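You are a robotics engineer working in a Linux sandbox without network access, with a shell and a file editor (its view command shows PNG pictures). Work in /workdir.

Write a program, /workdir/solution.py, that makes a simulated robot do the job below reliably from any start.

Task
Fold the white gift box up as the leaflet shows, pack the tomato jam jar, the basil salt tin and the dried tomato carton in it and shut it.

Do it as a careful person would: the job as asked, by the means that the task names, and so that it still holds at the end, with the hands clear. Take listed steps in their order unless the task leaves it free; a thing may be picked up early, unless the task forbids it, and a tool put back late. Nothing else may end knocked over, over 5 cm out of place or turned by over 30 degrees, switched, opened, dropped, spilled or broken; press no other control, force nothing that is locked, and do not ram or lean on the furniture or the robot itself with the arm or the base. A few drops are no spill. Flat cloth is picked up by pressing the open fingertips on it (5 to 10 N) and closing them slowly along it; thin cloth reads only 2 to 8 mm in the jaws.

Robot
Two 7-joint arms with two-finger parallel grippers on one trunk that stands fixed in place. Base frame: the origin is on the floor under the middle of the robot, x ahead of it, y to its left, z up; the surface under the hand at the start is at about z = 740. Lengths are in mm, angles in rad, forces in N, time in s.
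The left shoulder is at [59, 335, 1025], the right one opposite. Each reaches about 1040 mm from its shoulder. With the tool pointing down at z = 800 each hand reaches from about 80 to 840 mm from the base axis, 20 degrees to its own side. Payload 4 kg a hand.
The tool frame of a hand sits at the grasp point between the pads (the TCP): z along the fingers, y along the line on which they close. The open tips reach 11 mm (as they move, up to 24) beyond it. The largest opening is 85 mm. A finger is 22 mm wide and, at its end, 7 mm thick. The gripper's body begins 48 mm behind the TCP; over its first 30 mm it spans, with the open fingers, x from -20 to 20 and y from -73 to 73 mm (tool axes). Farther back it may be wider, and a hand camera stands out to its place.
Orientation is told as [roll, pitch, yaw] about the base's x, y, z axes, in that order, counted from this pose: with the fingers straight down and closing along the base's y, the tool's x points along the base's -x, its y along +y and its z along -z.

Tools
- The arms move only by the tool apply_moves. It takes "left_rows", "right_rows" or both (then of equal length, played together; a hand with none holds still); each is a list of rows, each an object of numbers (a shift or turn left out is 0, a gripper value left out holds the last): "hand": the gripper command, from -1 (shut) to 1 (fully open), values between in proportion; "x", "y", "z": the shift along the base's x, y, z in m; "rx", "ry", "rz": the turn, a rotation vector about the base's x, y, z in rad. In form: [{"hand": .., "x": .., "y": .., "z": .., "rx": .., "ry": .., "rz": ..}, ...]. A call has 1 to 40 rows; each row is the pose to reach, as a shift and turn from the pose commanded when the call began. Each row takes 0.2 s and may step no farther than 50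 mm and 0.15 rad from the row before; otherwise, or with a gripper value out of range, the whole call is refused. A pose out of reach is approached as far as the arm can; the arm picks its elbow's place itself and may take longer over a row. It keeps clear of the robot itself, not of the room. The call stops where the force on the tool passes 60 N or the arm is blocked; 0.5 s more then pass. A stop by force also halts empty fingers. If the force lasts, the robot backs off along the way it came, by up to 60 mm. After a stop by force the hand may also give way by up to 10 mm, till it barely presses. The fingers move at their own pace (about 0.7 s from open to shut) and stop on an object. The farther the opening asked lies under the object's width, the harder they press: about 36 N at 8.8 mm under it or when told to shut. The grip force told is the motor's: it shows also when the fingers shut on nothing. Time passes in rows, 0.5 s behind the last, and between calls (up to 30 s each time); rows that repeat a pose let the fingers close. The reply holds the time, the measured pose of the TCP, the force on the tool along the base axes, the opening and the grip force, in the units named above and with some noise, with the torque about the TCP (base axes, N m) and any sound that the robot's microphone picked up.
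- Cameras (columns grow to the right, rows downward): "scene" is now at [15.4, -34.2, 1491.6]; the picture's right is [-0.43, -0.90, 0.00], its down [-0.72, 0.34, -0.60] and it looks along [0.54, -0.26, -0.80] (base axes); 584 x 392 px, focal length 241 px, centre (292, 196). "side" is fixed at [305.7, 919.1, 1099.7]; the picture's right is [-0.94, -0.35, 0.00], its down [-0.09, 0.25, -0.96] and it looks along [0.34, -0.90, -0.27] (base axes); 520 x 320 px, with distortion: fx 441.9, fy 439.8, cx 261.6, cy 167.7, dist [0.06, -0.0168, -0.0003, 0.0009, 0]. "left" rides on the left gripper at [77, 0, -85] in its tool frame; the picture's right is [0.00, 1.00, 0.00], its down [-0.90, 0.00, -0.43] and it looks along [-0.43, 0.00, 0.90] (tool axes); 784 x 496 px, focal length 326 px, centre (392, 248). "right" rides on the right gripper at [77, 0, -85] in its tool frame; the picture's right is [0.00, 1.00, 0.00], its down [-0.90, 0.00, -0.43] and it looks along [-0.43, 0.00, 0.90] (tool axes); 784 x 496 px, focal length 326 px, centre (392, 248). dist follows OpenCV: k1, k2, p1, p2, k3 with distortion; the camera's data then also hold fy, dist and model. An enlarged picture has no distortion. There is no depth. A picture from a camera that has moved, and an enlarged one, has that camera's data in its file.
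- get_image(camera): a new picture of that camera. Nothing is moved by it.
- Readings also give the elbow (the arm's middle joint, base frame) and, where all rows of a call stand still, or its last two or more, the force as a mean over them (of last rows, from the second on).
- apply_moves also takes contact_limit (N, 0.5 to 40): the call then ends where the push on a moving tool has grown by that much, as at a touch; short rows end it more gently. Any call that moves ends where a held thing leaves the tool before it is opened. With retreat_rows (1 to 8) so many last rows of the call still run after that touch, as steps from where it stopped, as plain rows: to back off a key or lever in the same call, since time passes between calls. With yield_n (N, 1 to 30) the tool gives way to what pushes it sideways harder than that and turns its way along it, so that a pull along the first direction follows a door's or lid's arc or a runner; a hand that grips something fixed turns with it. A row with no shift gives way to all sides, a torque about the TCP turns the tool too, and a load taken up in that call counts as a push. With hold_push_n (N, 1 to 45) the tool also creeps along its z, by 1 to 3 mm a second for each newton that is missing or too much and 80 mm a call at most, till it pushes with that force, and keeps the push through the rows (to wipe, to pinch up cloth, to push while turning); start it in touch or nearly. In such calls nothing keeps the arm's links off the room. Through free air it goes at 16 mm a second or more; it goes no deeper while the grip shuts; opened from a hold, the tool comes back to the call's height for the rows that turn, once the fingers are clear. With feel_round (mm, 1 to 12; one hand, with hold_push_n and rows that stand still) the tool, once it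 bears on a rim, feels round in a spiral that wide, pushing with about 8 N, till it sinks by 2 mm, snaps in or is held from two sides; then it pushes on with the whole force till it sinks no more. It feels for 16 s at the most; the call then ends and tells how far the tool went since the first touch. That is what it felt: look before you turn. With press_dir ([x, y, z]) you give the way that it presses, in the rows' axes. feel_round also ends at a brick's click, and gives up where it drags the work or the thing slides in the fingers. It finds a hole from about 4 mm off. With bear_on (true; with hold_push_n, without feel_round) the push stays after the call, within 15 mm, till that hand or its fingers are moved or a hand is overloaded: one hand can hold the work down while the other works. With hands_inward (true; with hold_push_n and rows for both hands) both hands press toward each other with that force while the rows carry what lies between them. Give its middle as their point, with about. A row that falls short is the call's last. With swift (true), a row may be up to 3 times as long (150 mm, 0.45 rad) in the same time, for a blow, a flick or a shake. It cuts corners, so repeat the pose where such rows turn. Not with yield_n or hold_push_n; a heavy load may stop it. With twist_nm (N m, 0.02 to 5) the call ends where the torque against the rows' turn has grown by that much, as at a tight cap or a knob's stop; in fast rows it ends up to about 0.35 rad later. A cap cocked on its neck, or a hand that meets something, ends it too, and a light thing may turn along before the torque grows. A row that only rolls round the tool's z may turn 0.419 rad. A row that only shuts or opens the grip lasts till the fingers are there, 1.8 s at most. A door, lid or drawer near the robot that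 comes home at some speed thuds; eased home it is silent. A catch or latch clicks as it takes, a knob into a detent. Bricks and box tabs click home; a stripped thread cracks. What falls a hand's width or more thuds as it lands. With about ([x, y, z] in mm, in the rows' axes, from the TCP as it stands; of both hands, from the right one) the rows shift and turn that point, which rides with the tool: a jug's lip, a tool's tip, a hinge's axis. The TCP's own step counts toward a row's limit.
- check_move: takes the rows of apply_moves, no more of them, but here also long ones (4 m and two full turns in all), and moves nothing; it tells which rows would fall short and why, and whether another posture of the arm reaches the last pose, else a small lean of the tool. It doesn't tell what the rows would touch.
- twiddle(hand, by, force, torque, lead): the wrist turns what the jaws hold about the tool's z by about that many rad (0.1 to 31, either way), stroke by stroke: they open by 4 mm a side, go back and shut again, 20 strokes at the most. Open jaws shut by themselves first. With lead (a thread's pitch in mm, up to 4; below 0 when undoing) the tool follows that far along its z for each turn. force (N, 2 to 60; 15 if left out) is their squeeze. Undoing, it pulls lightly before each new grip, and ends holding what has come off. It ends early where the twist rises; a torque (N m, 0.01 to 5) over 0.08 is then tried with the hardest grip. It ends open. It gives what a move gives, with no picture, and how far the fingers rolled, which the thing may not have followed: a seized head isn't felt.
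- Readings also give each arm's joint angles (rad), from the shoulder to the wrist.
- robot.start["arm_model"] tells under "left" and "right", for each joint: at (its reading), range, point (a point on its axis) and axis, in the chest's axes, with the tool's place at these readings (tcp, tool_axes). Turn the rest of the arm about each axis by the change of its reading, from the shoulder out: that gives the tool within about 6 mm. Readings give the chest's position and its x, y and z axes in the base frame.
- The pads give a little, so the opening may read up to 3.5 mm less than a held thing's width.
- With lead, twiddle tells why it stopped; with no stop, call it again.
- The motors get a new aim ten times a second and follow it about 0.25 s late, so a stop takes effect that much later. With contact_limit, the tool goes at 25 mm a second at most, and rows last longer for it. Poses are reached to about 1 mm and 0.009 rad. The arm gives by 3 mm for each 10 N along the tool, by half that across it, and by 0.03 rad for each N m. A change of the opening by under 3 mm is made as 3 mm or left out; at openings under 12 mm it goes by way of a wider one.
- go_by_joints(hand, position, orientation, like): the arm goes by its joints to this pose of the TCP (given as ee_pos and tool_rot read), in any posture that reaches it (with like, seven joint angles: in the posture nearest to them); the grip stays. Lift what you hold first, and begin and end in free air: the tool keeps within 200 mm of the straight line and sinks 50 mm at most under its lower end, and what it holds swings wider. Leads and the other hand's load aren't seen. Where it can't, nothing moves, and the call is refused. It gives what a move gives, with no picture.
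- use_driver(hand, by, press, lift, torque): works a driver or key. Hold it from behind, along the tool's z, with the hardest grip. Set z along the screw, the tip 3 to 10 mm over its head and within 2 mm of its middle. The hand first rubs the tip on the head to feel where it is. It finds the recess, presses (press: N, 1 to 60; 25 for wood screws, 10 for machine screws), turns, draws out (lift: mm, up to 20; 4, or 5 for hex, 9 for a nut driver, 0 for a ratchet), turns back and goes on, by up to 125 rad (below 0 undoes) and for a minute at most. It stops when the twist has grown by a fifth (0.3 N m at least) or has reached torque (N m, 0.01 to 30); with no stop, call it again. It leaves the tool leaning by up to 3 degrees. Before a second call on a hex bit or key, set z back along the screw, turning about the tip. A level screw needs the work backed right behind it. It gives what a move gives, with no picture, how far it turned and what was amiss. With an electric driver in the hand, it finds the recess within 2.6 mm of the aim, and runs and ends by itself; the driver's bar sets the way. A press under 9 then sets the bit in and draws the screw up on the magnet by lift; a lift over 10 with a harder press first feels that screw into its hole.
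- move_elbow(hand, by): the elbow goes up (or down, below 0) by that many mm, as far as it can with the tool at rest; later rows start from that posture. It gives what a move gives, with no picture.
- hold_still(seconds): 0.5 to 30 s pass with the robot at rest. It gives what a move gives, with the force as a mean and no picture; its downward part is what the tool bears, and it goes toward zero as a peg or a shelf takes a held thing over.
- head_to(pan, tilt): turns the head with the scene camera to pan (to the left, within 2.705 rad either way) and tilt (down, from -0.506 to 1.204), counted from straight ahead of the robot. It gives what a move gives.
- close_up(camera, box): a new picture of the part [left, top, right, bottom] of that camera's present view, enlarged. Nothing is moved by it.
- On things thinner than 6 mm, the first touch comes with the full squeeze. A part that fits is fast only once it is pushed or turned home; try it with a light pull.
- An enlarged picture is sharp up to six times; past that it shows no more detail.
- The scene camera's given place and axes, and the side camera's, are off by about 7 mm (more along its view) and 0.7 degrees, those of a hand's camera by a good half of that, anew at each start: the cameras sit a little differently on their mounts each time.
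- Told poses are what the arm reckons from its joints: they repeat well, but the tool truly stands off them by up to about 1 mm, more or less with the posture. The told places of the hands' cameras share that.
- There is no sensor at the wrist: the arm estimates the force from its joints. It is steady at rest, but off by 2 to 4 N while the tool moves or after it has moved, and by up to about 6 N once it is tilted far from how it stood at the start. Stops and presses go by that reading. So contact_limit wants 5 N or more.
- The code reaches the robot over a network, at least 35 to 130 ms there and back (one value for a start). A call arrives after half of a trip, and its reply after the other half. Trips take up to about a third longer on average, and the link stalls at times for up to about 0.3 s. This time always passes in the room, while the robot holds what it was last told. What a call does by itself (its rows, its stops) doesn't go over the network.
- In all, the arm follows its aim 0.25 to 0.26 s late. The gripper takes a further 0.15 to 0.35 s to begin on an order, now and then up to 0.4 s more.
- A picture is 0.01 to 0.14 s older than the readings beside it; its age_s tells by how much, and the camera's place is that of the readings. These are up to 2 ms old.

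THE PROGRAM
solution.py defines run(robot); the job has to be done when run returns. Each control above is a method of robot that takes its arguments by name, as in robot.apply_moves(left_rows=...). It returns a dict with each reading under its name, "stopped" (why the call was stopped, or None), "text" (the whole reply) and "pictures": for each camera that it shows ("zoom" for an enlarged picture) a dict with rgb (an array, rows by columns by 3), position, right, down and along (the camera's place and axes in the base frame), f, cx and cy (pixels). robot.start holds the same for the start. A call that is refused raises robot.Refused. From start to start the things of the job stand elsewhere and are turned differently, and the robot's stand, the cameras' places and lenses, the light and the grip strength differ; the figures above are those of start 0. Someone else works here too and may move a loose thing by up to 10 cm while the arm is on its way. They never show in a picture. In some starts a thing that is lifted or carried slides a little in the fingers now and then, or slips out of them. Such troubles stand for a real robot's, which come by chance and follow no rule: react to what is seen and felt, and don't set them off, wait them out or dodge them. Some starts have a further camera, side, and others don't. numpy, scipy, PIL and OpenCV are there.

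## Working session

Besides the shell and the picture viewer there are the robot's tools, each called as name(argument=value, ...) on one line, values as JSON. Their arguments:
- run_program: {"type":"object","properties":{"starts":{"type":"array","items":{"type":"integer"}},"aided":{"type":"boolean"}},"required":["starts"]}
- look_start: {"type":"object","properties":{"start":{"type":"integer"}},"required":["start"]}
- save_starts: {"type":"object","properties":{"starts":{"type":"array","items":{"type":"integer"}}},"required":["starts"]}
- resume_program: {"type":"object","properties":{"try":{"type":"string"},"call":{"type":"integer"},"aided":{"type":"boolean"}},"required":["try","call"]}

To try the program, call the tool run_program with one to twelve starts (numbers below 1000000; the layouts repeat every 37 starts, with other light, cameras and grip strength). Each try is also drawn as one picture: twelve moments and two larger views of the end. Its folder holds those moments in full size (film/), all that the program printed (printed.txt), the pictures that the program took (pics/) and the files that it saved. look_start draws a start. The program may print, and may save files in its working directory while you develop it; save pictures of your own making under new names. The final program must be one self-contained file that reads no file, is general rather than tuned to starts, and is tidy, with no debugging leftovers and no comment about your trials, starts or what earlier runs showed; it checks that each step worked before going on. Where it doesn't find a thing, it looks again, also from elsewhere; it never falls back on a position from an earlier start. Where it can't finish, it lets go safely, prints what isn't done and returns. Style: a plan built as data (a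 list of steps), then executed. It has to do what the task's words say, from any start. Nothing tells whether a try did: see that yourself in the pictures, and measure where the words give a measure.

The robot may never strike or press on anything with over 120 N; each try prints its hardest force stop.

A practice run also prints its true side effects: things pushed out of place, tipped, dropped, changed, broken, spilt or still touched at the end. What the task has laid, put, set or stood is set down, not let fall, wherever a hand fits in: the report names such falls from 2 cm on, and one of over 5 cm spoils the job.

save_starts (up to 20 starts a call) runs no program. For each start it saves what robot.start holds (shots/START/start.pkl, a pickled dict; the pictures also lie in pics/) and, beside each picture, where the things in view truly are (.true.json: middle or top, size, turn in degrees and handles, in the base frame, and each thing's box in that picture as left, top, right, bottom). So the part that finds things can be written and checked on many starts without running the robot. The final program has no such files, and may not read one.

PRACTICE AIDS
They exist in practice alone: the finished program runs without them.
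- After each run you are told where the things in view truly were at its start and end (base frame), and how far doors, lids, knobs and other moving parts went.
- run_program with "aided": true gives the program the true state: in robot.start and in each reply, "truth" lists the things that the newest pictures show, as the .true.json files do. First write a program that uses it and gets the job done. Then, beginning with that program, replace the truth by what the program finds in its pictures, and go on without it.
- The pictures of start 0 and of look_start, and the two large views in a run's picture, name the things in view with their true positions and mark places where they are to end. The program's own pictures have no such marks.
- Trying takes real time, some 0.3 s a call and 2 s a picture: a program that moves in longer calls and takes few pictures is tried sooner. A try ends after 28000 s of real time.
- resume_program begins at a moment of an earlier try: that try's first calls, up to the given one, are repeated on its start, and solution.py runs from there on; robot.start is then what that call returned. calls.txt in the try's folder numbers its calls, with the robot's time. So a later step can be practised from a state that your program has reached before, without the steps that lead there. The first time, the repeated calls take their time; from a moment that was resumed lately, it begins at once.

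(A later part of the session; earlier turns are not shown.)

```bash
cd /workdir/src; cat d_goods.py e_arms.py f_job.py
```

```text
# ---------------------------------------------------------------- the goods

def drum(radius, low, high):
    return vec(*[(radius * cos(a), radius * sin(a), z) for a in range(0, 360, 15) for z in (low, high)])


def ramp(values, zero, one):
    return np.clip((values - zero) / (one - zero), 0, 1)


@dataclass(eq=False)
class Good:
    """A thing to pack, with its spot in the box.

    Its solid is the part that has its colour, told by how much greener and bluer it is than the table.
    The jaws are asked to go under its width by one squeeze after the other, until they hold it with force N.
    """
    name: str
    width: float
    length: float
    height: float
    solid: np.ndarray
    colour: Callable
    spot: tuple
    squeezes: tuple
    force: float

    @property
    def oblong(self):
        return self.length > self.width


TIN = Good("basil salt tin", 51, 51, 26, drum(25.5, 0, 26),
           lambda green, blue: 0.6 * ramp(green, 0.08, 0.2) + 0.4 * ramp(green, 0.28, 0.38),
           spot=(-36, -17), squeezes=(3.5, 5, 7), force=8)
JAR = Good("tomato jam jar", 43, 43, 39, drum(20, 33, 39),
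           lambda green, blue: ramp(green - blue, 0.07, 0.19) * ramp(np.abs(blue + 0.29), 0.26, 0.18) * ramp(green, -0.11, -0.05),
           spot=(36, -17), squeezes=(5, 7, 9), force=8)
CARTON = Good("dried tomato carton", 42, 70, 26, vec(*[(x, y, z) for x in (-35, 35) for y in (-21, 21) for z in (0, 26)]),
              lambda green, blue: ramp(blue, -0.3, -0.5) * ramp(green, -0.3, -0.15),
              spot=(0, 46), squeezes=(1, 1.3, 1.7, 2.1, 2.6), force=0.4)
GOODS = (JAR, TIN, CARTON)


def colour_layer(good, view):
    tint = view.tint - view.wood
    wood = ((np.abs(tint) < (0.08, 0.12)).all(-1) & view.free).astype(np.float32)
    tint = tint - cv2.blur(tint * wood[..., None], (91, 91)) / (cv2.blur(wood, (91, 91))[..., None] + 0.02)
    return (good.colour(tint[..., 0], tint[..., 1]) * view.free).astype(np.float32)


def slide_silhouette(good, view, layer, place, floor):
    """Shift the good's silhouette over the picture to where its colour fills it and ends at it."""
    middle = vec(place[0], place[1], floor + good.solid[:, 2].mean())
    pixel = view.project(middle)
    corners = view.project(good.solid @ turn("z", place[2]).T + vec(place[0], place[1], floor)) - pixel
    size = np.abs(corners).max()
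    half, slack, band = int(1.3 * size) + 3, int(size) + 2, 2 * max(2, round(size / 7)) + 1
    solid = np.zeros((2 * half + 1,) * 2, np.uint8)
    cv2.fillConvexPoly(solid, cv2.convexHull(np.round((corners + half) * 16).astype(np.int32)), 1, shift=4)
    disc = cv2.getStructuringElement(cv2.MORPH_ELLIPSE, (band, band))
    rim, around = solid - cv2.erode(solid, disc), cv2.dilate(solid, disc) - solid
    stencil = (0.6 * rim / rim.sum() + 0.4 * solid / solid.sum() - around / around.sum()).astype(np.float32)
    patch = cv2.getRectSubPix(layer, (2 * (half + slack) + 1,) * 2, tuple(pixel))
    _, score, _, shift = cv2.minMaxLoc(cv2.matchTemplate(patch, stencil, cv2.TM_CCORR))
    return score, vec(*view.on_level(pixel + shift - slack, middle[2])[:2], place[2])


def find_good(good, view, floor=TABLE):
    """Where the picture shows the good standing upright, as (x, y, yaw), or None. On card, only strong colour counts."""
    layer = colour_layer(good, view)
    if floor > TABLE:
        layer = ramp(layer, 0.6, 1)
    _, _, stats, centres = cv2.connectedComponentsWithStats((cv2.blur(layer, (2, 2)) > 0.8).astype(np.uint8))
    best, place = 0.42, None
    for area, centre in zip(stats[1:, cv2.CC_STAT_AREA], centres[1:]):
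        x, y, z = seed = view.on_level(centre, floor + good.solid[:, 2].mean())
        scale = (seed - view.eye()) @ view.axes[2] / view.f
        if not (scale > 0.2 and 250 < x < 1080 and -470 < y < 450 and 80 < area * scale ** 2 < 15000):
            continue
        tried = vec(x, y, 0)
        for turns in (range(0, 180, 12), range(-9, 10, 3)) if good.oblong else ([0], [0]):
            score, tried = max((slide_silhouette(good, view, layer, tried + vec(0, 0, a), floor) for a in turns), key=lambda r: r[0])
        if score > best:
            best, place = score, tried
    return place


# ---------------------------------------------------------------- the arms

TIP = 24.0
DOWN = np.diag([-1.0, 1.0, -1.0])
CAMERA_BACK, CAMERA_FRONT, CAMERA_OUT = 0, 180, 270
FACE = -11.0
SHOULDERS = {hand: vec(59, s * 335, 1025) for hand, s in SIGN.items()}
WRIST, REACH = 309.5, 724.0


class Pose(NamedTuple):
    at: np.ndarray
    axes: np.ndarray
    opening: float = 0.0

    def shifted(self, by):
        return self._replace(at=self.at + by)

    def wrist(self):
        return self.at - WRIST * self.axes[:, 2]


def within_reach(hand, pose):
    """The pose, leant toward the shoulder about its fingertip as far as the arm's length makes necessary."""
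    tip = pose.at + TIP * pose.axes[:, 2]
    for _ in range(60):
        if np.linalg.norm(pose.wrist() - SHOULDERS[hand]) <= REACH:
            break
        axes = turn(unit(np.cross(pose.axes[:, 2], tip - SHOULDERS[hand])), 0.5) @ pose.axes
        pose = Pose(tip - TIP * axes[:, 2], axes, pose.opening)
    return pose


def finger(box, u, v, w, spin, lean_u=0.0, lean_v=0.0, opening=0.0, edge=0.0, depth=TIP):
    """The tool with its tip at (u, v, w) and its top leaning toward +u and +v.

    Spin 0 has the camera on the lid's side and 270 toward +u. With edge=FACE it is the tip's
    edge on the side away from the camera that lies at the point.
    """
    axes = turn("z", box.yaw) @ turn("x", -lean_v) @ turn("y", lean_u) @ turn("z", spin - 90) @ DOWN
    return Pose(box.at(u, v, w) - axes @ vec(edge, 0, depth), axes, opening)


def lean_and_heading(hand, axes):
    """Split an orientation into a lean and a turn about the vertical, within the span that the wrist allows."""
    upright = Rotation.align_vectors([[0, 0, -1]], [axes[:, 2]])[0]
    x = upright.apply(axes[:, 0])
    s = SIGN[hand]
    return -upright.as_rotvec(), s * (wrap(s * math.degrees(math.atan2(-x[1], -x[0])) - 135) + 135)


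def turning(hand, a, b, count=4):
    """Poses from a to b that keep the wrist off its stop."""
    (lean_a, head_a), (lean_b, head_b) = lean_and_heading(hand, a.axes), lean_and_heading(hand, b.axes)
    return [Pose(a.at + k * (b.at - a.at), Rotation.from_rotvec(lean_a + k * (lean_b - lean_a)).as_matrix()
                 @ turn("z", head_a + k * (head_b - head_a)) @ DOWN, b.opening) for k in np.arange(1, count + 1) / count]


class Arms:
    """Moves the hands along lists of poses and keeps track of what they were last told."""

    def __init__(self, robot):
        self.robot, self.state = robot, robot.start
        self.aim = {hand: self.pose(hand) for hand in HANDS}
        self.clicks = 0

    def pose(self, hand):
        axes = Rotation.from_euler("xyz", self.state[f"{hand}_tool_rot"]).as_matrix() @ DOWN
        return Pose(vec(*self.state[f"{hand}_ee_pos"]), axes, min(85.0, self.state[f"{hand}_opening"]))

    def lag(self, hand):
        """How far the hand is held off its aim; the arm is a spring, so this tells the push."""
        return self.pose(hand).at - self.aim[hand].at

    def call(self, name, **arguments):
        try:
            self.state = getattr(self.robot, name)(**arguments)
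        except self.robot.Refused as refusal:
            raise Stuck(f"{name} was refused: {refusal}")
        self.clicks += sum(line.count("click") for line in self.state["text"].splitlines() if line.startswith("heard"))

    def aim_where_it_is(self, hands):
        for hand in hands:
            self.aim[hand] = self.pose(hand)._replace(opening=self.aim[hand].opening)

    def rows(self, paths, step, swing):
        """Both hands' paths, cut into equally many rows of at most step mm and swing rad."""
        rows = {hand: [self.aim[hand]] for hand in paths}
        for i in range(max(map(len, paths.values()))):
            legs = {}
            for hand, path in paths.items():
                a, b = rows[hand][-1], within_reach(hand, path[min(i, len(path) - 1)])
                legs[hand] = a, b, Rotation.from_matrix(b.axes @ a.axes.T).as_rotvec()
            need = max(max(np.linalg.norm(b.at - a.at) / step, np.linalg.norm(spin) / swing, 0.01 * abs(b.opening - a.opening))
                       for a, b, spin in legs.values())
            count = math.ceil(need - 1e-3)
            for hand, (a, b, spin) in legs.items():
                rows[hand] += [Pose(a.at + k * (b.at - a.at), Rotation.from_rotvec(k * spin).as_matrix() @ a.axes, b.opening)
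                               for k in np.arange(1, count + 1) / max(count, 1)]
        return rows

    def move(self, paths, step=30.0, swing=0.12, wait=1, airborne=False, **options):
        """Play the paths. An airborne right arm near the side wall goes in short stretches and minds its elbow."""
        rows = {hand: poses[1:] + poses[-1:] * wait for hand, poses in self.rows(paths, step, swing).items()}
        near_wall = airborne and any(pose.wrist()[1] < -120 for pose in rows.get("right", ()))
        length = 4 if near_wall else 40
        for first in range(0, max(map(len, rows.values())), length):
            if near_wall:
                self.mind_elbow()
            batch = {hand: poses[first:first + length] for hand, poses in rows.items()}
            self.call("apply_moves", **options,
                      **{f"{hand}_rows": [self.row(hand, pose) for pose in poses] for hand, poses in batch.items()})
            self.aim.update({hand: poses[-1] for hand, poses in batch.items()})
            short = [line for line in self.state["text"].splitlines() if "out of reach" in line]
            if self.state["stopped"] or short:
                self.aim_where_it_is(HANDS if "commanded pose is now the measured" in self.state["text"] else paths)
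                why = self.state["stopped"] or short[0]
                raise Lost(why) if "left the tool" in why else Stuck(why)

    def row(self, hand, pose):
        aim = self.aim[hand]
        values = (pose.opening / 42.5 - 1, *(pose.at - aim.at) / 1000, *Rotation.from_matrix(pose.axes @ aim.axes.T).as_rotvec())
        return dict(zip(("hand", "x", "y", "z", "rx", "ry", "rz"), map(float, values)))

    def go(self, hand, *poses, **how):
        self.move({hand: poses}, **how)

    def force(self, hand):
        return vec(*self.state[f"{hand}_contact_force"])

    def push(self, hand):
        return self.force(hand)[2]

    def press(self, hand, pose, force, brace=0):
        """Come down on what lies a little above pose and bear on it with about this force, braced by a sideways shift."""
        idle = self.push(hand)
        self.go(hand, pose, step=6)
        sunk = self.lag(hand)[2]
        if sunk < 2:
            raise Stuck("nothing lies under the fingertip")
        stiffness = np.clip((self.push(hand) - idle) / sunk, 1.5, 3.5)
        if force / stiffness > sunk + 2:
            self.go(hand, pose.shifted(brace + vec(0, 0, sunk - force / stiffness)), step=4)

    def travel(self, goals, height=110):
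        """Up, across and down. Two hands that have far to turn do it apart, each on its own side."""
        ends = {}
        for hand, goal in goals.items():
            top = max(TABLE + TIP + height, goal.at[2])
            ends[hand] = [pose.shifted(vec(0, 0, max(0, top - pose.at[2]))) for pose in (self.aim[hand], goal)]
        far = any(abs(lean_and_heading(hand, a.axes)[1] - lean_and_heading(hand, b.axes)[1]) > 60 for hand, (a, b) in ends.items())
        middle = np.mean([pose.at[1] for pair in ends.values() for pose in pair])
        paths = {}
        for hand, pair in ends.items():
            s = SIGN[hand]
            apart = [pose.shifted(vec(0, s * max(0, 160 - s * (pose.at[1] - middle)), 0)) for pose in pair]
            a, b = apart if far and len(goals) == 2 else pair
            paths[hand] = [pair[0], a, *turning(hand, a, b), pair[1], goals[hand]]
        self.move(paths, step=40, swing=0.145, airborne=True)

    def mind_elbow(self):
        """Bring the right elbow up if it hangs out toward the side wall."""
        elbow = vec(*self.state["right_elbow"]) - SHOULDERS["right"]
        arm = unit(self.pose("right").wrist() - SHOULDERS["right"])
        outward = unit(elbow - (elbow @ arm) * arm) @ unit(np.cross(arm, [0, 0, 1]))
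        if elbow[1] < 170 and outward > (0.25 if elbow[1] > -20 else 0.12):
            self.call("move_elbow", hand="right", by=200)

    def back_off(self):
        """Ease off, let go of anything pinched and draw both hands back along their fingers, clear of the work."""
        def eased(hand):
            return self.pose(hand)._replace(opening=self.aim[hand].opening)

        def opened(hand):
            pinching = self.pose(hand).opening > 1.5
            return self.aim[hand]._replace(opening=min(85, self.pose(hand).opening + 12)) if pinching else self.aim[hand]

        def drawn_back(hand):
            aim = self.aim[hand]
            return aim.shifted(-50 * aim.axes[:, 2] * (aim.at[2] < TABLE + 220))

        with suppress(Stuck):
            self.mind_elbow()
        for stage in (eased, opened, drawn_back):
            with suppress(Stuck):
                self.move({hand: [stage(hand)] for hand in HANDS}, step=10, wait=2)


# ---------------------------------------------------------------- what is known of the work

LOCKED = {"front wall": 90, "wall top": 84, "inner wall": 95, "left side": 89, "right side": 89,
          "left front ear": 90, "right front ear": 90}


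class Job:
    def __init__(self, robot):
        self.robot, self.arms = robot, Arms(robot)
        self.mounts = {camera: np.zeros(6) for camera in (*HANDS, "scene")}
        self.box = Box(580, 60, 50)
        self.found = self.calibrated = self.locked = False
        self.places = {}
        self.packed = {}
        self.lane = 170.0
        self.table_edge = None
        self.drag_gain = 1.15

    def view(self, camera):
        return View(camera, self.robot.get_image(camera=camera)["pictures"][camera], self.mounts[camera])

    def clear_height(self):
        """A height at which a fingertip passes over the box."""
        placed = self.box.placings()
        return 45 - TABLE + max((PANELS[name].corners @ r.T + t)[:, 2].max() for name, (r, t) in placed.items())

    def travel(self, **goals):
        self.arms.travel(goals, max(100, self.clear_height()))

    def views_of_box(self, nudge=0, aslant=False):
        """Both hands' pictures of the box from above its two sides; aslant, they show a lid's height better."""
        v, w, lean = (0, 170, 40) if aslant else (55, 150, 15)
        x, y, _ = self.box.at(0, v, 0)
        over = Box(np.clip(x + nudge, 380, 600), np.clip(y, -60, 220), 90)
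        self.travel(**{hand: finger(over, s * 80, 0, w, s * CAMERA_OUT, s * lean) for hand, s in SIGN.items()})
        return [self.view(hand) for hand in HANDS]

    def look(self, expected=None):
        """Bring the box's place and folds up to date; look from elsewhere if the pictures don't bear it out."""
        expected = expected or {}
        for nudge in (0, -60, 60):
            try:
                views = self.views_of_box(nudge, aslant=expected.get("lid", 0) > 45)
            except Stuck:
                self.arms.back_off()
                continue
            box = find_box(self.box, views, expected, LOCKED if self.locked else (), not self.calibrated)
            if box:
                self.box = box
                return views
        raise Stuck("the box can't be made out")

    def note_goods(self, views):
        for good in GOODS:
            places = [place for place in (find_good(good, view) for view in views) if place is not None]
            if places:
                self.places[good] = places[0]

    def in_box_axes(self, place):
        return self.box.local(vec(*place[:2], TABLE))[:2]

    def floor(self, place):
        """How high above the table a good stands at this place: on the tray's bottom or on the table itself."""
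        return CARD if np.abs(self.in_box_axes(place)).max() < 84 else 0

    def sight(self, good, camera):
        """Where a new picture shows the good, in the tray or outside it, or None."""
        view = self.view(camera)
        for floor in (CARD, 0):
            place = find_good(good, view, TABLE + floor)
            if place is not None and self.floor(place) == floor:
                return place
```

```bash
cd /workdir/src; cat g_fold.py
```

```text
# ---------------------------------------------------------------- steps: getting the blank into place

FRONT_WORK_X, LID_WORK_X = 485.0, 548.0


def survey(job):
    """Find the blank and the goods, and bring both arms into a posture in which the wrists turn freely."""
    arms = job.arms
    views = [job.view(camera) for camera in (*HANDS, "scene")]
    for hand, s in SIGN.items():
        arms.call("go_by_joints", hand=hand, position=[430, s * 250, 1000], orientation=[0, 0, math.pi],
                  like=[-0.1, 0.4, -0.5, 1.6, 0.2, 1.2, -0.3] if hand == "left" else [0.2, 0.4, 0, 1.6, 0, 1.2, 0])
        arms.aim_where_it_is([hand])
    arms.call("head_to", pan=-0.05, tilt=0.9)
    views.append(job.view("scene"))
    job.note_goods(views)
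    job.box = search_box(Box(580, 60, 50), views[:3], 200, 180)[0]
    job.box = fit_box(job.box, views[:3], {}, calibrate=True)
    job.look()
    job.found = True
    beside = [place[1] + good.length / 2 + (185 if place[0] < 680 else 120) for good, place in job.places.items()]
    job.lane = float(np.clip(max(beside, default=200), 170, 215))


def drag_cost(job, way):
    """How near the blank comes to the goods and to the things at the back and left, on a way through these places."""
    rim = np.concatenate([panel.corners + k * (np.roll(panel.corners, -1, 0) - panel.corners)
                          for panel in PANELS.values() for k in (0, 0.25, 0.5, 0.75)])
    places = [a + k * (b - a) for a, b in zip(way, way[1:]) for k in np.linspace(0, 1, 9)]
    rims = np.array([(rim @ turn("z", yaw).T)[:, :2] + (x, y) for x, y, yaw in places])
    room = [max(700, rims[0, :, 0].max()) - rims[..., 0].max(), max(530, rims[0, :, 1].max()) - rims[..., 1].max()]
    for good, place in job.places.items():
        gaps = np.linalg.norm(rims - place[:2], axis=-1).min(1) - good.length / 2
        room.append(gaps.min() - min(30, gaps[0]))
    return -np.minimum(room, 0).sum() + 0.02 * sum(np.linalg.norm((b - a) * (1, 1, 2)) for a, b in zip(way, way[1:]))


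def drag_blank(job):
    """Slide and turn the blank under two fingertips, one stretch of the way to the work place."""
    box = job.box
    here, goal = vec(box.x, box.y, 90 + wrap(box.yaw - 90)), vec(FRONT_WORK_X, job.lane, 90)
    ways = [[here, here + (goal - here) * (kx, ky, kt) + (0, dy, 0), goal]
            for kx in (0, 0.5, 1) for ky, dy in ((0.5, 0), (1, 0), (1, 50)) for kt in (0, 0.3, 0.6, 1)]
    way = min([[here, goal]] + ways, key=lambda way: drag_cost(job, way) + 0.5 * len(way))
    stretch = (way[1] - here) * job.drag_gain
    stretch *= min(1, 60 / max(abs(stretch[2]), 1))

    def fingers(w, *ks):
        spots = [Box(box.x + k * stretch[0], box.y + k * stretch[1], 90 + (k - 0.5) * stretch[2]) for k in ks]
        return {hand: [finger(spot, s * 105, 0, w, s * 245, s * 12) for spot in spots] for hand, s in SIGN.items()}

    job.travel(**{hand: poses[0] for hand, poses in fingers(14, 0).items()})
    job.arms.move(fingers(-1, 0), step=4)
    job.arms.move(fingers(-1, *np.linspace(0, 1, 9)), step=10, swing=0.06)
    job.arms.move(fingers(14, 1), step=8, wait=0)
    job.box = Box(*(here + stretch / job.drag_gain))
    job.look()


def blank_in_place(job):
    return abs(job.box.x - FRONT_WORK_X) < 18 and abs(job.box.y - job.lane - 5) < 18 and abs(wrap(job.box.yaw - 90)) < 5


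def calibrate(job):
    """Find how the hand cameras sit on their mounts, from pictures of the flat blank taken from three sides."""
    views = []
    for spin, v, lean_v in ((CAMERA_FRONT, 140, -10), (CAMERA_BACK, -60, 10)):
        job.travel(**{hand: finger(job.box, s * 160, v, 160, spin, s * 15, lean_v) for hand, s in SIGN.items()})
        views += [job.view(hand) for hand in HANDS]
    views += job.views_of_box()
    box = fit_box(job.box, views, {}, calibrate=True, rounds=ROUNDS[:1] + ROUNDS)
    job.calibrated = share(box, views, 3) > 0.6 and share(box, views[-2:]) > 0.6
    if job.calibrated:
        job.box = box
    else:
        job.look()


# ---------------------------------------------------------------- steps: folding

def holder(box, hand, u, v, w, lean):
    """A fingertip on the card, leaning to its own side to leave room for the other hand."""
    return finger(box, u, v, w, SIGN[hand] * CAMERA_OUT, SIGN[hand] * lean)


def lift_edge(job, hand, edge, crease, length, fold, force):
    """Press a fingertip against a panel's cut edge with about this force and carry it up round the crease.

    edge(a, w) is the pose with the fingertip a out from the box's middle and w high. The arm is the
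    spring that keeps up the force. Returns how far out the crease was felt to lie.
    """
    arms = job.arms
    if fold > 35:
        arms.go(hand, edge(crease + length + 9, 14), edge(crease + 20, 24), step=6)
        return crease
    fold = fold if fold > 4 else 0
    out, light = edge(cos(fold), sin(fold)).at - edge(0, 0).at, 7 + length / 4.8
    level = length * sin(fold) if fold else -4

    def arc(angle, preload):
        return edge(felt + (length - preload) * cos(angle), 1 + (length - preload) * sin(angle) if angle else -0.5)

    felt = crease
    arms.go(hand, edge(crease + length + 9, level), step=6)
    idle = arms.force(hand)
    arms.go(hand, edge(crease + length * cos(fold) - 1, level), arc(fold, light).shifted(vec(0, 0, 0 if fold else -3.5)), step=5)
    stiffness = (arms.force(hand) - idle) @ out / max(arms.lag(hand) @ out, 1)
    aimed, firm = light, float(np.clip(force / max(stiffness, 1), light - 2, light + 5))
    for angle in (0, 0, 6, 12, 18):
        felt += (arms.lag(hand) @ out - aimed) / cos(fold)
        if abs(felt - crease) > 14:
            raise Stuck("the fingertip isn't on the panel's edge")
        aimed = firm
        arms.go(hand, arc(fold + angle, firm), step=3, wait=0)
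    arms.go(hand, *[arc(a, np.interp(a, (32, 56), (firm, min(firm, light)))) for a in np.arange(fold + 22, 59, 4)], step=3, wait=0)
    return felt


def bend_over(job, hand, edge, crease, length, low):
    """Push a raised panel right over, so that it springs back to stand upright."""
    def path(*points):
        return [edge(crease + a * length / 48, w * length / 48 if w > 0 else w, 0) for a, w in points]

    job.arms.go(hand, *path((8, 31), (-3, 34), (-19, 30), (-31, 18), (-35, low)), step=5, wait=2)
    job.arms.go(hand, *path((-31, 25), (-7, 38), (24, 38)), step=8)


def fold_up(job, hand, name, crease, length, v, hold_u, hold_lean, low):
    """Fold a side or a wing upright with the hand on its side, while the other holds the card down."""
    box, s, other = job.box, SIGN[hand], OTHER[hand]

    def edge(a, w, lean=-5):
        return finger(box, s * a, v, w, s * CAMERA_OUT, s * lean, edge=FACE)

    job.travel(**{hand: edge(crease + length + 9, 12), other: holder(box, other, s * hold_u, v, 12, hold_lean)})
    job.arms.press(other, holder(box, other, s * hold_u, v, -3, hold_lean), 42, brace=4 * (edge(1, 0).at - edge(0, 0).at))
    crease = lift_edge(job, hand, edge, crease, length, box.folds[name], force=27)
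    bend_over(job, hand, edge, crease, length, low)


def fold_side(job, hand):
    fold_up(job, hand, f"{hand} side", 86.5, 48.1, 0, hold_u=0, hold_lean=25, low=2)


def fold_wing(job, hand):
    fold_up(job, hand, f"{hand} wing", 82, 39.5, 215, hold_u=8, hold_lean=20, low=-6)


def fold_ear(job, hand, end, over):
    """Sweep an ear of a raised side inward, past square; end is -1 at the front and 1 at the back."""
    box, s, other = job.box, SIGN[hand], OTHER[hand]

    def behind(angle, gap=0):
        off = 1.5 + gap + 11 * abs(cos(angle)) + 10 * abs(sin(angle))
        u, v = 86.5 - 38 * sin(angle) + off * cos(angle), 78.3 + 38 * cos(angle) + off * sin(angle)
        return finger(box, s * u, end * v, 20, s * CAMERA_OUT)

    job.travel(**{hand: behind(0, gap=42), other: holder(box, other, 0, -end * 20, 12, 20)})
    job.arms.press(other, holder(box, other, 0, -end * 20, -3, 20), 16)
    job.arms.go(hand, *map(behind, np.linspace(0, over, 18)), step=8, wait=2)
    job.arms.go(hand, *map(behind, np.linspace(over, 60, 8)), step=12)


def front_finger(box, out, w, lean=0):
    return finger(box, 0, -out, w, CAMERA_FRONT, lean_v=lean, edge=FACE)


def inner_finger(box, v, w):
    return finger(box, 0, v, w, CAMERA_BACK, -8, 28, edge=FACE)


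def curl_inner_wall(job):
    """Break the inner wall's crease while the front wall still lies flat."""
    arms = job.arms
    outer, inner = partial(front_finger, job.box), partial(inner_finger, job.box)
    job.travel(left=outer(195, 25, 4), right=inner(25, 25))
    arms.press("right", inner(25, 2), 28)
    arms.go("left", outer(190, -7, 4), step=5)
    arms.go("left", outer(168, -7, 4), step=4)
    arms.go("left", *[outer(133 + 32 * cos(a), 1 + 32 * sin(a), 4) for a in range(0, 61, 5)], outer(135, 33, 4), step=3, wait=0)
    arms.go("left", outer(152, 52, 4), outer(188, 60), step=10, wait=0)


def roll_front(job):
    """Raise the front wall, then roll the inner wall over the ears until its tabs click into the slots."""
    arms = job.arms
    outer, inner = partial(front_finger, job.box), partial(inner_finger, job.box)
    risen, clicks = min(job.box.folds["front wall"], 78), arms.clicks

    def arc(angle, radius):
        return outer(81.5 + radius * cos(angle), 1.5 + radius * sin(angle), -0.4 * max(0, angle - 50))

    job.travel(left=outer(195, 12) if risen < 12 else arc(risen - 5, 120), right=inner(25, 25))
    arms.press("right", inner(25, 2), 28)
    if risen < 12:
        arms.go("left", outer(150, 13), outer(132, 15), outer(126, 18), step=5, wait=0)
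    else:
        arms.go("left", arc(risen + 2, 95), arc(risen + 8, 68), arc(risen + 12, 47), step=5, wait=0)
    arms.go("left", *[arc(a, 47) for a in np.linspace(max(25, risen + 15), 95, 15)], step=5, wait=0)
    arms.go("left", outer(73, 45, -22), step=4)
    if arms.lag("left")[2] < 6:
        raise Stuck("the fingertip isn't on top of the front wall")
    arms.go("right", inner(25, 30), inner(0, 100), inner(-52, 98), inner(-50, 72), step=12)
    for a in range(0, 81, 20):
        arms.go("right", inner(-77 + 30 * cos(a), 52 - 30 * sin(a)), step=4, wait=0)
        if arms.lag("right")[2] > 20 or arms.lag("left")[2] < 4:
            raise Stuck("the inner wall doesn't roll in")
    arms.go("right", inner(-76, 20), step=3)
    arms.go("right", inner(-81, 20), step=3)
    arms.go("right", inner(-86, 20), step=3)
    arms.go("left", outer(68, 36, -22), step=4)
    for w in (31, 26, 22):
        arms.go("left", finger(job.box, 0, -66, w, CAMERA_FRONT, 8, -5, edge=FACE), step=4, swing=0.06, wait=2)
        if arms.clicks >= clicks + 2:
            job.locked, job.box = True, job.box.folded(LOCKED)
        if job.locked or arms.push("left") > 46:
            break
    arms.go("right", inner(-40, 25), inner(-10, 90), step=12)
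    arms.go("left", outer(70, 55, -8), outer(85, 110, -22), step=10)


def find_table_edge(job):
    """Feel, beside the lid, how near to the robot the table still bears a fingertip."""
    for x in range(225, 400, 25):
        spot = Box(x, job.box.y - 175, 90)
        if x == 225:
            job.travel(right=finger(spot, 0, 0, 12, -CAMERA_OUT, -10))
        job.arms.go("right", finger(spot, 0, 0, 12, -CAMERA_OUT, -10), finger(spot, 0, 0, -6, -CAMERA_OUT, -10), step=6, wait=2)
        borne = job.arms.lag("right")[2] > 3
        job.arms.go("right", finger(spot, 0, 0, 12, -CAMERA_OUT, -10), step=9, wait=0)
        if borne:
            job.table_edge = x
            return


def flap_work_x(job):
    return job.table_edge + 345


def shift_tray(job, to_x):
    """Take the tray by its front wall and move it along the table."""
    arms, box, goal = job.arms, job.box, Box(to_x(job), job.lane, 90)

    def wall(place, w, opening):
        return finger(place, 0, -78.1, w, CAMERA_OUT, 10, opening=opening)

    job.travel(left=wall(box, 70, 36), right=finger(box, -220, 60, 150, -CAMERA_OUT, -15))
    arms.go("left", wall(box, 24, 36), wall(box, 24, 0), step=12, wait=4)
    if not 6 < arms.pose("left").opening < 15:
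        raise Stuck("the front wall isn't between the fingers")
    arms.go("left", wall(box, 26, 0), wall(goal, 26, 0), wall(goal, 24, 0), step=12, swing=0.05)
    job.box = replace(goal, folds=box.folds)
    arms.go("left", wall(goal, 24, 30), wait=3)
    arms.go("left", wall(goal, 80, 30), step=20, wait=0)


def tray_at(job, to_x):
    return abs(job.box.x - to_x(job)) < 12 and abs(job.box.y - job.lane) < 20 and abs(wrap(job.box.yaw - 90)) < 5


def fold_flap(job, over=105):
    """Crease the lid's flap only part way: what spring is left in it holds the shut lid."""
    arms, box = job.arms, job.box

    def edge(a, w, lean=-5):
        return finger(box, 0, a, w, CAMERA_BACK, -12, lean, edge=FACE)

    def hold(w):
        return finger(box, 0, 185, w, CAMERA_FRONT, 12, -20)

    def arc(angle):
        return edge(crease + 30 * cos(angle), 1.5 + 30 * sin(angle), 0)

    job.travel(left=hold(12), right=edge(331, 12))
    arms.press("left", hold(-3), 42, brace=3 * (edge(1, 0).at - edge(0, 0).at))
    crease = lift_edge(job, "right", edge, 282.6, 39, box.folds["flap"], force=22)
    arms.go("right", *map(arc, np.linspace(75, over, 6)), step=5, wait=2)
    _, v, w = (arms.pose("right").at - edge(crease, 1.5, 0).at) @ turn("z", box.yaw)
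    arms.go("right", arc(2 * over - math.degrees(math.atan2(w, v))))
    arms.go("right", arc(over), arc(90), edge(crease + 32, 32, 0), step=8)


def under_lid(box, wall, lid, out, lean, back=0):
    """The right fingers against the lid's outer face, out from its crease, with the back wall and lid at these folds."""
    slope = wall + lid
    v, w = 81.5 + 48 * cos(wall) + out * cos(slope) + 1.5 * sin(slope), 1.5 + 48 * sin(wall) + out * sin(slope) - 1.5 * cos(slope)
    return finger(box, 0, v, w, CAMERA_BACK, -15, lean, edge=FACE, depth=TIP - back)


def shovel_up(box, start, lid=0):
    """The way on which the right fingers slide under the lid's end and push the back wall upright."""
    if lid > 15:
        return [under_lid(box, wall, lid, 120, 35) for wall in np.linspace(start, 90, 5)]
    return ([under_lid(box, start, 0, 160, 15 + max(0, start - 10) / 2, 14)]
            + [under_lid(box, wall, 4, 154, 10 + wall / 2, 14) for wall in (14, 20, 30, 40, 50) if wall > start + 3]
            + [under_lid(box, wall, 7, out, 35) for wall, out in ((55, 136), (65, 130), (75, 125), (85, 125), (90, 125))])


def raise_back(job):
    """Break the back wall's crease by swinging the lid on a wing, then push the wall upright."""
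    arms, box = job.arms, job.box

    def hold(w):
        return finger(box, -5, 5, w, CAMERA_FRONT, 18, -14)

    def wing(w, opening, swung=0):
        pose = finger(box, -82 + 0.07 * w, 215, w, CAMERA_BACK, 4, 20, opening)
        crease, swing = box.at(0, 81.5, 1.5), turn(turn("z", box.yaw)[:, 0], swung)
        return Pose(crease + swing @ (pose.at - crease), swing @ pose.axes, opening)

    rest = box.folds["back wall"]
    job.travel(left=hold(14), right=wing(60, 36, rest))
    arms.press("left", hold(-3), 24)
    arms.go("right", wing(14, 36, rest), wing(14, 0, rest), step=12, wait=4)
    if arms.pose("right").opening < 1.5:
        raise Stuck("the wing isn't between the fingers")
    arms.go("right", *[wing(14, 0, a) for a in (*np.linspace(rest, 48, 9), 34, 20)], step=10)
    arms.go("right", wing(14, 36, 20), wait=3)
    arms.go("right", wing(75, 36, 20), step=20, wait=0)
    arms.travel({"right": under_lid(box, 6, 0, 180, 15, 14)}, height=120)
    arms.go("right", *shovel_up(box, 8), under_lid(box, 90, 12, 125, 35), step=12, wait=2)
    arms.go("right", under_lid(box, 70, 7, 130, 35), under_lid(box, 50, 7, 140, 35), under_lid(box, 36, 2, 154, 30, 14),
            under_lid(box, 30, 0, 160, 25, 14), under_lid(box, 30, 0, 200, 25, 14), step=20)
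    job.box = box.folded({"back wall": 36})


def on_lid(box, lid, out, sink, lean):
    """The right fingers on the lid, out from its crease and sunk into it, with the back wall upright."""
    v, w = 81.5 - out * sin(lid) + (1.5 - sink) * cos(lid), 49.4 + out * cos(lid) + (1.5 - sink) * sin(lid)
    return finger(box, 0, v, w, CAMERA_BACK, -12, lean, edge=FACE if lean <= 90 - lid else -FACE, depth=TIP + 1.4)


def swing_lid(job):
    """The right hand swings the lid over; the left holds the tray and tucks the flap in behind the front wall."""
    arms, box = job.arms, job.box
    wall, lid, over = box.folds["back wall"], box.folds["lid"], partial(on_lid, box)

    def at_wall(v, w, lean):
        return finger(box, 0, v, w, CAMERA_FRONT, 12, -lean, edge=FACE)

    behind = under_lid(box, wall - 12, lid, 130, 35) if lid > 15 else under_lid(box, wall - 8, 0, 195, 25, 14)
    job.travel(left=at_wall(-70, 68, 24), right=behind)
    arms.go("left", at_wall(-70, 57, 24), at_wall(-66, 45, 24), step=6)
    job.box = box.folded({"back wall": 50, "lid": 35})
    arms.go("right", *shovel_up(box, wall - 6, lid), step=12)
    arms.go("right", over(max(25, lid), 115, 1, 35), over(max(40, lid), 90, 1, 30), over(50, 60, 2, 25), over(54, 40, 2, 20), step=10)
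    arms.go("left", at_wall(-72, 63, 24), at_wall(-115, 80, 8), step=12)
    arms.go("right", over(66, 40, 2, 15), step=4)
    arms.go("left", at_wall(-94, 79, 8), at_wall(-87, 68, 8), at_wall(-78, 60, 8), at_wall(-69, 56, 8), step=4, wait=2)
    arms.go("left", at_wall(-68, 42, 8), step=5)
    arms.go("right", over(66, 40, 0, 15), over(67, 110, 0, 20), step=12)
    arms.go("right", over(76, 92, 2, 16), over(81, 92, 2, 16), step=5, wait=2)
    arms.go("left", at_wall(-70, 55, 8), at_wall(-105, 62, 8), step=6)


def shut_lid(job):
    """Swing the lid over, unless it already lies in the tray's mouth, and press it home."""
    over = partial(on_lid, job.box)
    if job.box.folds["back wall"] + job.box.folds["lid"] < 160:
        swing_lid(job)
    else:
        job.travel(left=finger(job.box, 250, 20, 170, CAMERA_OUT, 15), right=over(70, 100, -15, 10))
    job.arms.go("right", over(90, 100, 2.5, 10), step=4, wait=2)
    job.arms.go("right", over(90, 100, -10, 10), over(90, -100, -190, 10), step=15)
```

```bash
cd /workdir/src; cat h_pack.py i_plan.py z_dbg.py
```

```text
# ---------------------------------------------------------------- steps: packing

SHOULDER = SHOULDERS["right"]
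STEEPEST_IN_BOX = 30
OVER_GOODS, OVER_WALL = 46, 66


class Grip(NamedTuple):
    """How the right hand takes a good: leaning back from the direction yaw, with the fingers closing across it."""
    good: Good
    yaw: float
    lean: float
    width: float
    spread: float

    def pose(self, x, y, yaw, lift):
        """The hand with the good's foot at (x, y), lift above the table, and the fingers spread wider than the good."""
        tip = max(5 + 11 * sin(self.lean), self.good.height - 22)
        return finger(Box(x, y, yaw), 0, 0, tip + lift, CAMERA_OUT, -self.lean, opening=min(85, self.width + self.spread), depth=22)

    def at(self, place, lift, back=0):
        pose = self.pose(*place[:2], self.yaw, lift)
        return pose.shifted(-back * pose.axes[:, 2])

    def hovering(self, place):
        """The hand drawn back from the good, so that its camera sees all of it past the fingers."""
        pose = self.at(place, 8, 95)
        return pose.shifted(-20 * pose.axes[:, 0])

    def fits_box(self):
        return self.width == self.good.width and self.lean <= STEEPEST_IN_BOX


def choose_grip(job, good, place):
    """The most upright grip in reach, with the open fingers clear of the goods and the tray, and the arm of the wall."""
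    away = math.degrees(math.atan2(place[1] - SHOULDER[1], place[0] - SHOULDER[0]))
    spread = 24
    if job.floor(place):
        ways, spread = [(job.box.yaw + good.oblong * wrap(place[2] - job.box.yaw, 180), good.width)], 12
    elif good.oblong:
        ways = [(wrap(place[2] + 90 * k), (good.width, good.length)[k % 2]) for k in range(4)]
    else:
        ways = [(away + off, good.width) for off in range(-80, 81, 20)]

    def cost(grip):
        pose = grip.at(place, 0)
        if abs(grip.yaw) > 115 + 25 * (grip.yaw > 0) or np.linalg.norm(grip.at(place, OVER_WALL).wrist() - SHOULDER) > REACH - 8:
            return math.inf
        fingers = [pose.at[:2] + s * (pose.opening / 2 + 6) * pose.axes[:2, 1] for s in (1, -1)]
        gaps = [np.linalg.norm(f - there[:2]) - other.length / 2 for other, there in job.places.items()
                if other is not good for f in fingers]
        gap = min(29, *gaps, *(abs(np.abs(job.in_box_axes(f)).max() - 85) for f in fingers))
        walled = max(0, SHOULDER[1] + 60 - grip.hovering(place).wrist()[1])
        return grip.lean + 0.05 * abs(grip.yaw - away - 20) - 4 * gap + 0.01 * walled ** 2 + 100 * (not grip.fits_box())

    grip = min((Grip(good, yaw, lean, width, spread) for yaw, width in ways for lean in range(15, 61, 3)), key=cost)
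    if cost(grip) == math.inf:
        raise Stuck(f"the {good.name} is out of reach")
    return grip


def hunt(job, good):
    """Look for a good that isn't where it was: with the head, and with the hands from several places."""
    for x, y, yaw in ((480, -160, 0), (700, -160, 10), (job.box.x, job.box.y, 90), (420, 40, 40), (680, 60, 40)):
        job.arms.travel({"right": finger(Box(x, y, yaw), 0, 0, 190, CAMERA_OUT, -25, opening=60)}, job.clear_height())
        for camera in ("right", "scene", "left"):
            place = job.sight(good, camera)
            if place is not None:
                return place
    raise Stuck(f"the {good.name} is nowhere to be seen")


def grip_force(arms):
    readings = []
    for _ in range(3):
        arms.call("hold_still", seconds=0.5)
        readings.append(arms.state["right_gripper_force"])
    return np.mean(readings)


def pick(job, good):
    """Hover over the good until the picture shows it right under the fingers, then take it no harder than it needs."""
    arms = job.arms
    place = job.places.pop(good, None)
    for _ in range(5):
        if place is None:
            place = hunt(job, good)
        grip = choose_grip(job, good, place)
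        near_box = max(arms.aim["right"].at[1], place[1]) > job.box.y - 150
        arms.travel({"right": grip.hovering(place)}, job.clear_height() if near_box else 70)
        before, place = place, job.sight(good, "right")
        if place is not None and np.linalg.norm((place - before)[:2]) < 20 and abs(wrap(place[2] - before[2], 180)) < 25:
            break
    else:
        raise Stuck(f"the {good.name} doesn't stay in view")
    job.places[good], floor = place, job.floor(place)
    grip = grip._replace(yaw=grip.yaw + good.oblong * wrap(place[2] - grip.yaw, 90))
    arms.go("right", grip.at(place, floor, 52), step=25, wait=0)
    arms.go("right", grip.at(place, floor), step=5, contact_limit=8)
    for squeeze in good.squeezes:
        grip = grip._replace(spread=-squeeze)
        with suppress(Lost):
            arms.go("right", grip.at(place, floor), wait=3)
        if grip_force(arms) > good.force:
            return grip, place
        arms.go("right", grip._replace(spread=8).at(place, floor), wait=3)
    raise Stuck(f"the {good.name} isn't between the fingers")


def set_down(job, grip, place):
    arms, floor = job.arms, job.floor(place)
    arms.go("right", grip.at(place, floor + 14), step=12, wait=0)
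    arms.go("right", grip.at(place, floor), step=4)
    opened = grip._replace(spread=9)
    arms.go("right", opened.at(place, floor), wait=3)
    arms.go("right", opened.at(place, floor, 50), opened.hovering(place), step=20)


def carry(job, grip, place, way):
    """Carry the held good through the way's (x, y, yaw, lift) and set it down under the last.

    If the arm is held up, the good goes back to where it stood; if it slips out, it is sought under the hand.
    """
    arms = job.arms
    poses = [grip.at(place, way[0][3])]
    for point in way:
        poses += turning("right", poses[-1], grip.pose(*point))
    try:
        arms.go("right", poses[0], step=15, wait=0)
        arms.go("right", *poses, step=25, airborne=True)
    except Lost:
        job.places[grip.good] = vec(*arms.pose("right").at[:2], place[2])
        raise
    except Stuck:
        arms.mind_elbow()
        arms.go("right", *turning("right", arms.aim["right"], grip.at(place, OVER_WALL)), step=15, airborne=True)
        set_down(job, grip, place)
        raise
    x, y, yaw, _ = way[-1]
    job.places[grip.good] = vec(x, y, yaw + 90 * (grip.width != grip.good.width) if grip.good.oblong else 0)
    set_down(job, grip._replace(yaw=yaw), way[-1])


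def free_spot(job, good):
    """A place on the table within easy reach, clear of the other goods and the tray."""
    others = [place[:2] for other, place in job.places.items() if other is not good] + [vec(job.box.x, job.box.y - 60)]
    spots = [vec(x, y) for x in (520, 600, 680) for y in (-170, -100, -30)]
    return max(spots, key=lambda spot: min(min(np.linalg.norm(spot - other), 130) for other in others) + spot[0] / 100)


def pack(job, good):
    """Take the good to its spot, straight in over the right side. One that can't be taken so is first set down nearer."""
    box = job.box

    def over(u, lift):
        return (*box.at(u, good.spot[1], 0)[:2], box.yaw, lift)

    job.travel(left=finger(box, 250, 20, 170, CAMERA_OUT, 15))
    grip, place = pick(job, good)
    if not grip.fits_box() and not job.floor(place):
        carry(job, grip, place, [(*free_spot(job, good), 0, OVER_GOODS)])
        grip, place = pick(job, good)
    approach = [over(-190, OVER_GOODS), over(-145, OVER_WALL), over(good.spot[0], OVER_WALL)]
    carry(job, grip, place, [over(good.spot[0], 14)] if job.floor(place) else approach)
    place = job.sight(good, "right")
    if place is not None:
        job.places[good] = place
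        if np.linalg.norm(job.in_box_axes(place) - good.spot) < 12:
            job.packed[good] = job.places.pop(good)


# ---------------------------------------------------------------- the plan

class Step(NamedTuple):
    """act is tried until done holds. After each try the box is looked at, unless expected (the folds it should leave) is None."""
    name: str
    act: Callable
    done: Callable
    expected: dict = None
    tries: int = 4


def folds_within(ranges):
    return lambda job: all(low <= job.box.folds[name] <= high for name, (low, high) in ranges.items())


def rolled(job):
    return job.box.folds["wall top"] + job.box.folds["inner wall"]


def side_step(hand):
    return Step(f"fold up the {hand} side", partial(fold_side, hand=hand), folds_within({f"{hand} side": (68, 105)}),
                {f"{hand} side": 81, f"{hand} front ear": -30, f"{hand} back ear": -30})


def ear_step(hand, end, over):
    name = f"{hand} {'front' if end < 0 else 'back'} ear"
    return Step(f"fold in the {name}", partial(fold_ear, hand=hand, end=end, over=over), folds_within({name: (72, 110)}), {name: 90})


def wing_step(hand):
    name = f"{hand} wing"
    return Step(f"crease the {name}", partial(fold_wing, hand=hand), folds_within({name: (84, 110)}), {name: 92})


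def shift_step(name, to_x):
    return Step(name, partial(shift_tray, to_x=to_x), partial(tray_at, to_x=to_x), {})


def lid_is_shut(job):
    return job.box.folds["back wall"] > 82 and job.box.folds["back wall"] + job.box.folds["lid"] > 177


PLAN = [
    Step("find the blank", survey, lambda job: job.found),
    Step("slide the blank to the work place", drag_blank, blank_in_place, tries=9),
    Step("check the hand cameras", calibrate, lambda job: job.calibrated),
    *[side_step(hand) for hand in HANDS],
    *[ear_step(hand, -1, 172) for hand in HANDS],
    Step("crease the inner wall", curl_inner_wall, lambda job: rolled(job) > 15, {"inner wall": 32}),
    Step("roll the front wall in", roll_front, lambda job: job.locked, {"front wall": 45}),
    *[ear_step(hand, 1, 175) for hand in HANDS],
    Step("find the table's edge", find_table_edge, lambda job: job.table_edge is not None),
    shift_step("bring the lid onto the table", flap_work_x),
    *[wing_step(hand) for hand in HANDS],
    Step("crease the flap", fold_flap, folds_within({"flap": (40, 100)}), {"flap": 50}),
    shift_step("bring the tray near", lambda job: LID_WORK_X),
    Step("fold up the back wall", raise_back, folds_within({"back wall": (24, 95)}), {"back wall": 36, "lid": 0}),
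    *[Step(f"pack the {good.name}", partial(pack, good=good), lambda job, good=good: good in job.packed, {}, 6) for good in GOODS],
    Step("shut the lid", shut_lid, lid_is_shut, {"back wall": 88, "lid": 92, "flap": 88}),
]


def carry_out(job, step):
    for _ in range(step.tries):
        if step.done(job):
            break
        expected = step.expected
        try:
            step.act(job)
        except Stuck as trouble:
            print(f"{step.name}: {trouble}")
            job.arms.back_off()
            expected = expected or ({} if job.found else None)
        if expected is not None:
            job.look(expected)
    return step.done(job)


def run(robot):
    job = Job(robot)
    for index, step in enumerate(PLAN):
        try:
            done = carry_out(job, step)
        except Stuck as trouble:
            print(f"{step.name}: {trouble}")
            done = False
        if not done:
            print("Not done:", "; ".join(left.name for left in PLAN[index:]))
            return
    print("The box is folded, packed and shut.")


# ================= DEBUG LAYER =================
import pickle, time, sys
ABBR = {"left side": "LS", "right side": "RS", "left front ear": "LFE", "right front ear": "RFE", "left back ear": "LBE", "right back ear": "RBE", "front wall": "FW", "wall top": "WT", "inner wall": "IW", "back wall": "BW", "lid": "LID", "flap": "FL", "left wing": "LW", "right wing": "RW"}
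DBG = {"folds": dict.fromkeys(CREASES, 0.0), "pose": None, "log": [], "shown": dict.fromkeys(CREASES, 0.0), "job": None, "n": 0, "goods": {}}
LOGF = open("moves.txt", "w", buffering=1); STEPF = open("steps.txt", "w", buffering=1)
def _mine(n):
    n = n.replace("white gift box ", "").replace("lid wing", "wing").replace("lid flap", "flap")
    return n.replace("left", "R#").replace("right", "left").replace("R#", "right")
def _truth(r):
    for t in r.get("truth") or []:
        if t["name"] == "white gift box": DBG["pose"] = (*t["centre"][:2], t["yaw"], t["tilt"])
        elif "now" in t: DBG["folds"][_mine(t["name"])] = t["now"]
        elif "gift" not in t["name"] and "centre" in t: DBG["goods"][t["name"]] = (*t["centre"], t.get("yaw"), t.get("tilt"))
class Spy:
    def __init__(self, robot): self.r, self.start, self.Refused = robot, robot.start, robot.Refused
    def __getattr__(self, name):
        def f(**kw):
            r = getattr(self.r, name)(**kw); _truth(r); DBG["n"] += 1
            if name == "get_image": DBG["log"].append(("pic", DBG["n"], kw["camera"], DBG["pose"], dict(DBG["folds"]), dict(DBG["goods"])))
            if "time_s" in r: DBG["t"] = r["time_s"]; DBG["r"] = r
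            return r
        return f
def _line(arms, tag):
    r = arms.state; box = DBG["job"].box
    s = f"{DBG['n']} t={r['time_s']} {tag}"
    for h in HANDS:
        p = arms.pose(h); f = vec(*r[h + "_contact_force"]) @ turn("z", box.yaw)
        s += f" {h[0].upper()}{np.round(box.local(p.at + p.axes[:, 2] * TIP), 1).tolist()} e{np.linalg.norm(arms.lag(h)):.1f} f{np.round(f).astype(int).tolist()}" + (f" o{p.opening:.1f}/{r[h + '_gripper_force']:.0f}" if p.opening > 1 else "")
    s += f" elb{r['right_elbow'][1]:.0f}"
    if DBG["pose"]: s += " box%.0f,%.0f,%.0f,%.0f" % DBG["pose"]
    for n in CREASES:
        if abs(DBG["folds"][n] - DBG["shown"][n]) >= 1.5: s += f" {ABBR[n]}={DBG['folds'][n]:.0f}"; DBG["shown"][n] = DBG["folds"][n]
    extra = [l[:200] for l in r["text"].split("\n") if not any(l.startswith(k) for k in ("time_s", "left_", "right_", "chest", "head", "stops so far", "left joints", "right joints"))]
    print(s.replace(", ", ","), *extra, file=LOGF)
    extra = [e for e in extra if "hardest" not in e]
    if any("heard" not in e for e in extra): print("  !", DBG["n"], tag, *extra)
_move = Arms.move
def _m(self, *a, **k):
    f = sys._getframe(1)
    while f.f_code.co_name in ("go", "travel"): f = f.f_back
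    try: _move(self, *a, **k)
    finally: _line(self, f"{f.f_code.co_name}:{f.f_lineno}")
Arms.move = _m
_look = Job.look
def _l(self, expected=None):
    before, t0 = self.box, time.process_time()
    try: views = _look(self, expected)
    finally: DBG["log"].append(("look", DBG["n"], (before.x, before.y, before.yaw, before.folds), expected, {k: v.copy() for k, v in self.mounts.items()}))
    b = self.box; s = f"  look {b.x:.0f},{b.y:.0f},{b.yaw:.1f} " + " ".join(f"{ABBR[n]}={b.folds[n]:.0f}" for n in expected or {})
    if DBG["pose"]:
        s += f" err {b.x - DBG['pose'][0]:.1f},{b.y - DBG['pose'][1]:.1f},{wrap(b.yaw - DBG['pose'][2]):.1f}"
        bad = {n: DBG["folds"][n] for n in CREASES if abs(b.folds[n] - DBG["folds"][n]) > 5}
        s += "".join(f" {ABBR[n]}:{b.folds[n]:.0f}!{v:.0f}" for n, v in bad.items())
        if OVERRIDE: self.box = b.folded(bad)
    s += " ag%d/%d" % agreement(b, views)
    print(s, file=LOGF)
    DBG["last"] = s
    return views
Job.look = _l
_carry = carry_out
def carry_out(job, step):
    DBG["job"] = job; DBG["last"] = ""; n0 = DBG["n"]; count = [0]
    print("==", step.name, file=LOGF)
    def act(j): count[0] += 1; step.act(j)
    try: return _carry(job, step._replace(act=act))
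    finally:
        print(f"{DBG['n']} t={DBG.get('t', 0):.0f} {step.name[-18:]} x{count[0]}{DBG['last']}", file=STEPF)
        state = {k: v for k, v in job.__dict__.items() if k not in ("robot", "arms", "box", "places", "packed")}
        state.update(box=(job.box.x, job.box.y, job.box.yaw, job.box.folds), places={g.name: p for g, p in job.places.items()}, packed={g.name: p for g, p in job.packed.items()},
                     aim={h: tuple(p) for h, p in job.arms.aim.items()})
        DBG["log"].append(("step", DBG["n"], step.name, pickle.loads(pickle.dumps(state))))
        pickle.dump(DBG["log"], open("log.pkl", "wb"))
_run = run
def run(robot):
    global PLAN
    _truth(robot.start)
    if RESUME:
        state, name = RESUME
        init = Job.__init__
        def patched(self, robot):
            init(self, robot); s = dict(state)
            self.box = Box(*s.pop("box")); by = {g.name: g for g in GOODS}
            self.places = {by[k]: v for k, v in s.pop("places").items()}; self.packed = {by[k]: v for k, v in s.pop("packed").items()}
            self.arms.aim = {h: Pose(*p) for h, p in s.pop("aim").items()}; self.__dict__.update(s)
            DBG["folds"].update(self.box.folds); DBG["shown"].update(self.box.folds)
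        Job.__init__ = patched
        PLAN = PLAN[[s.name for s in PLAN].index(name) + 1:]
    if UNTIL: PLAN = PLAN[:[s.name for s in PLAN].index(UNTIL) + 1]
    _run(Spy(robot))
OVERRIDE, RESUME, UNTIL = True, None, None
```

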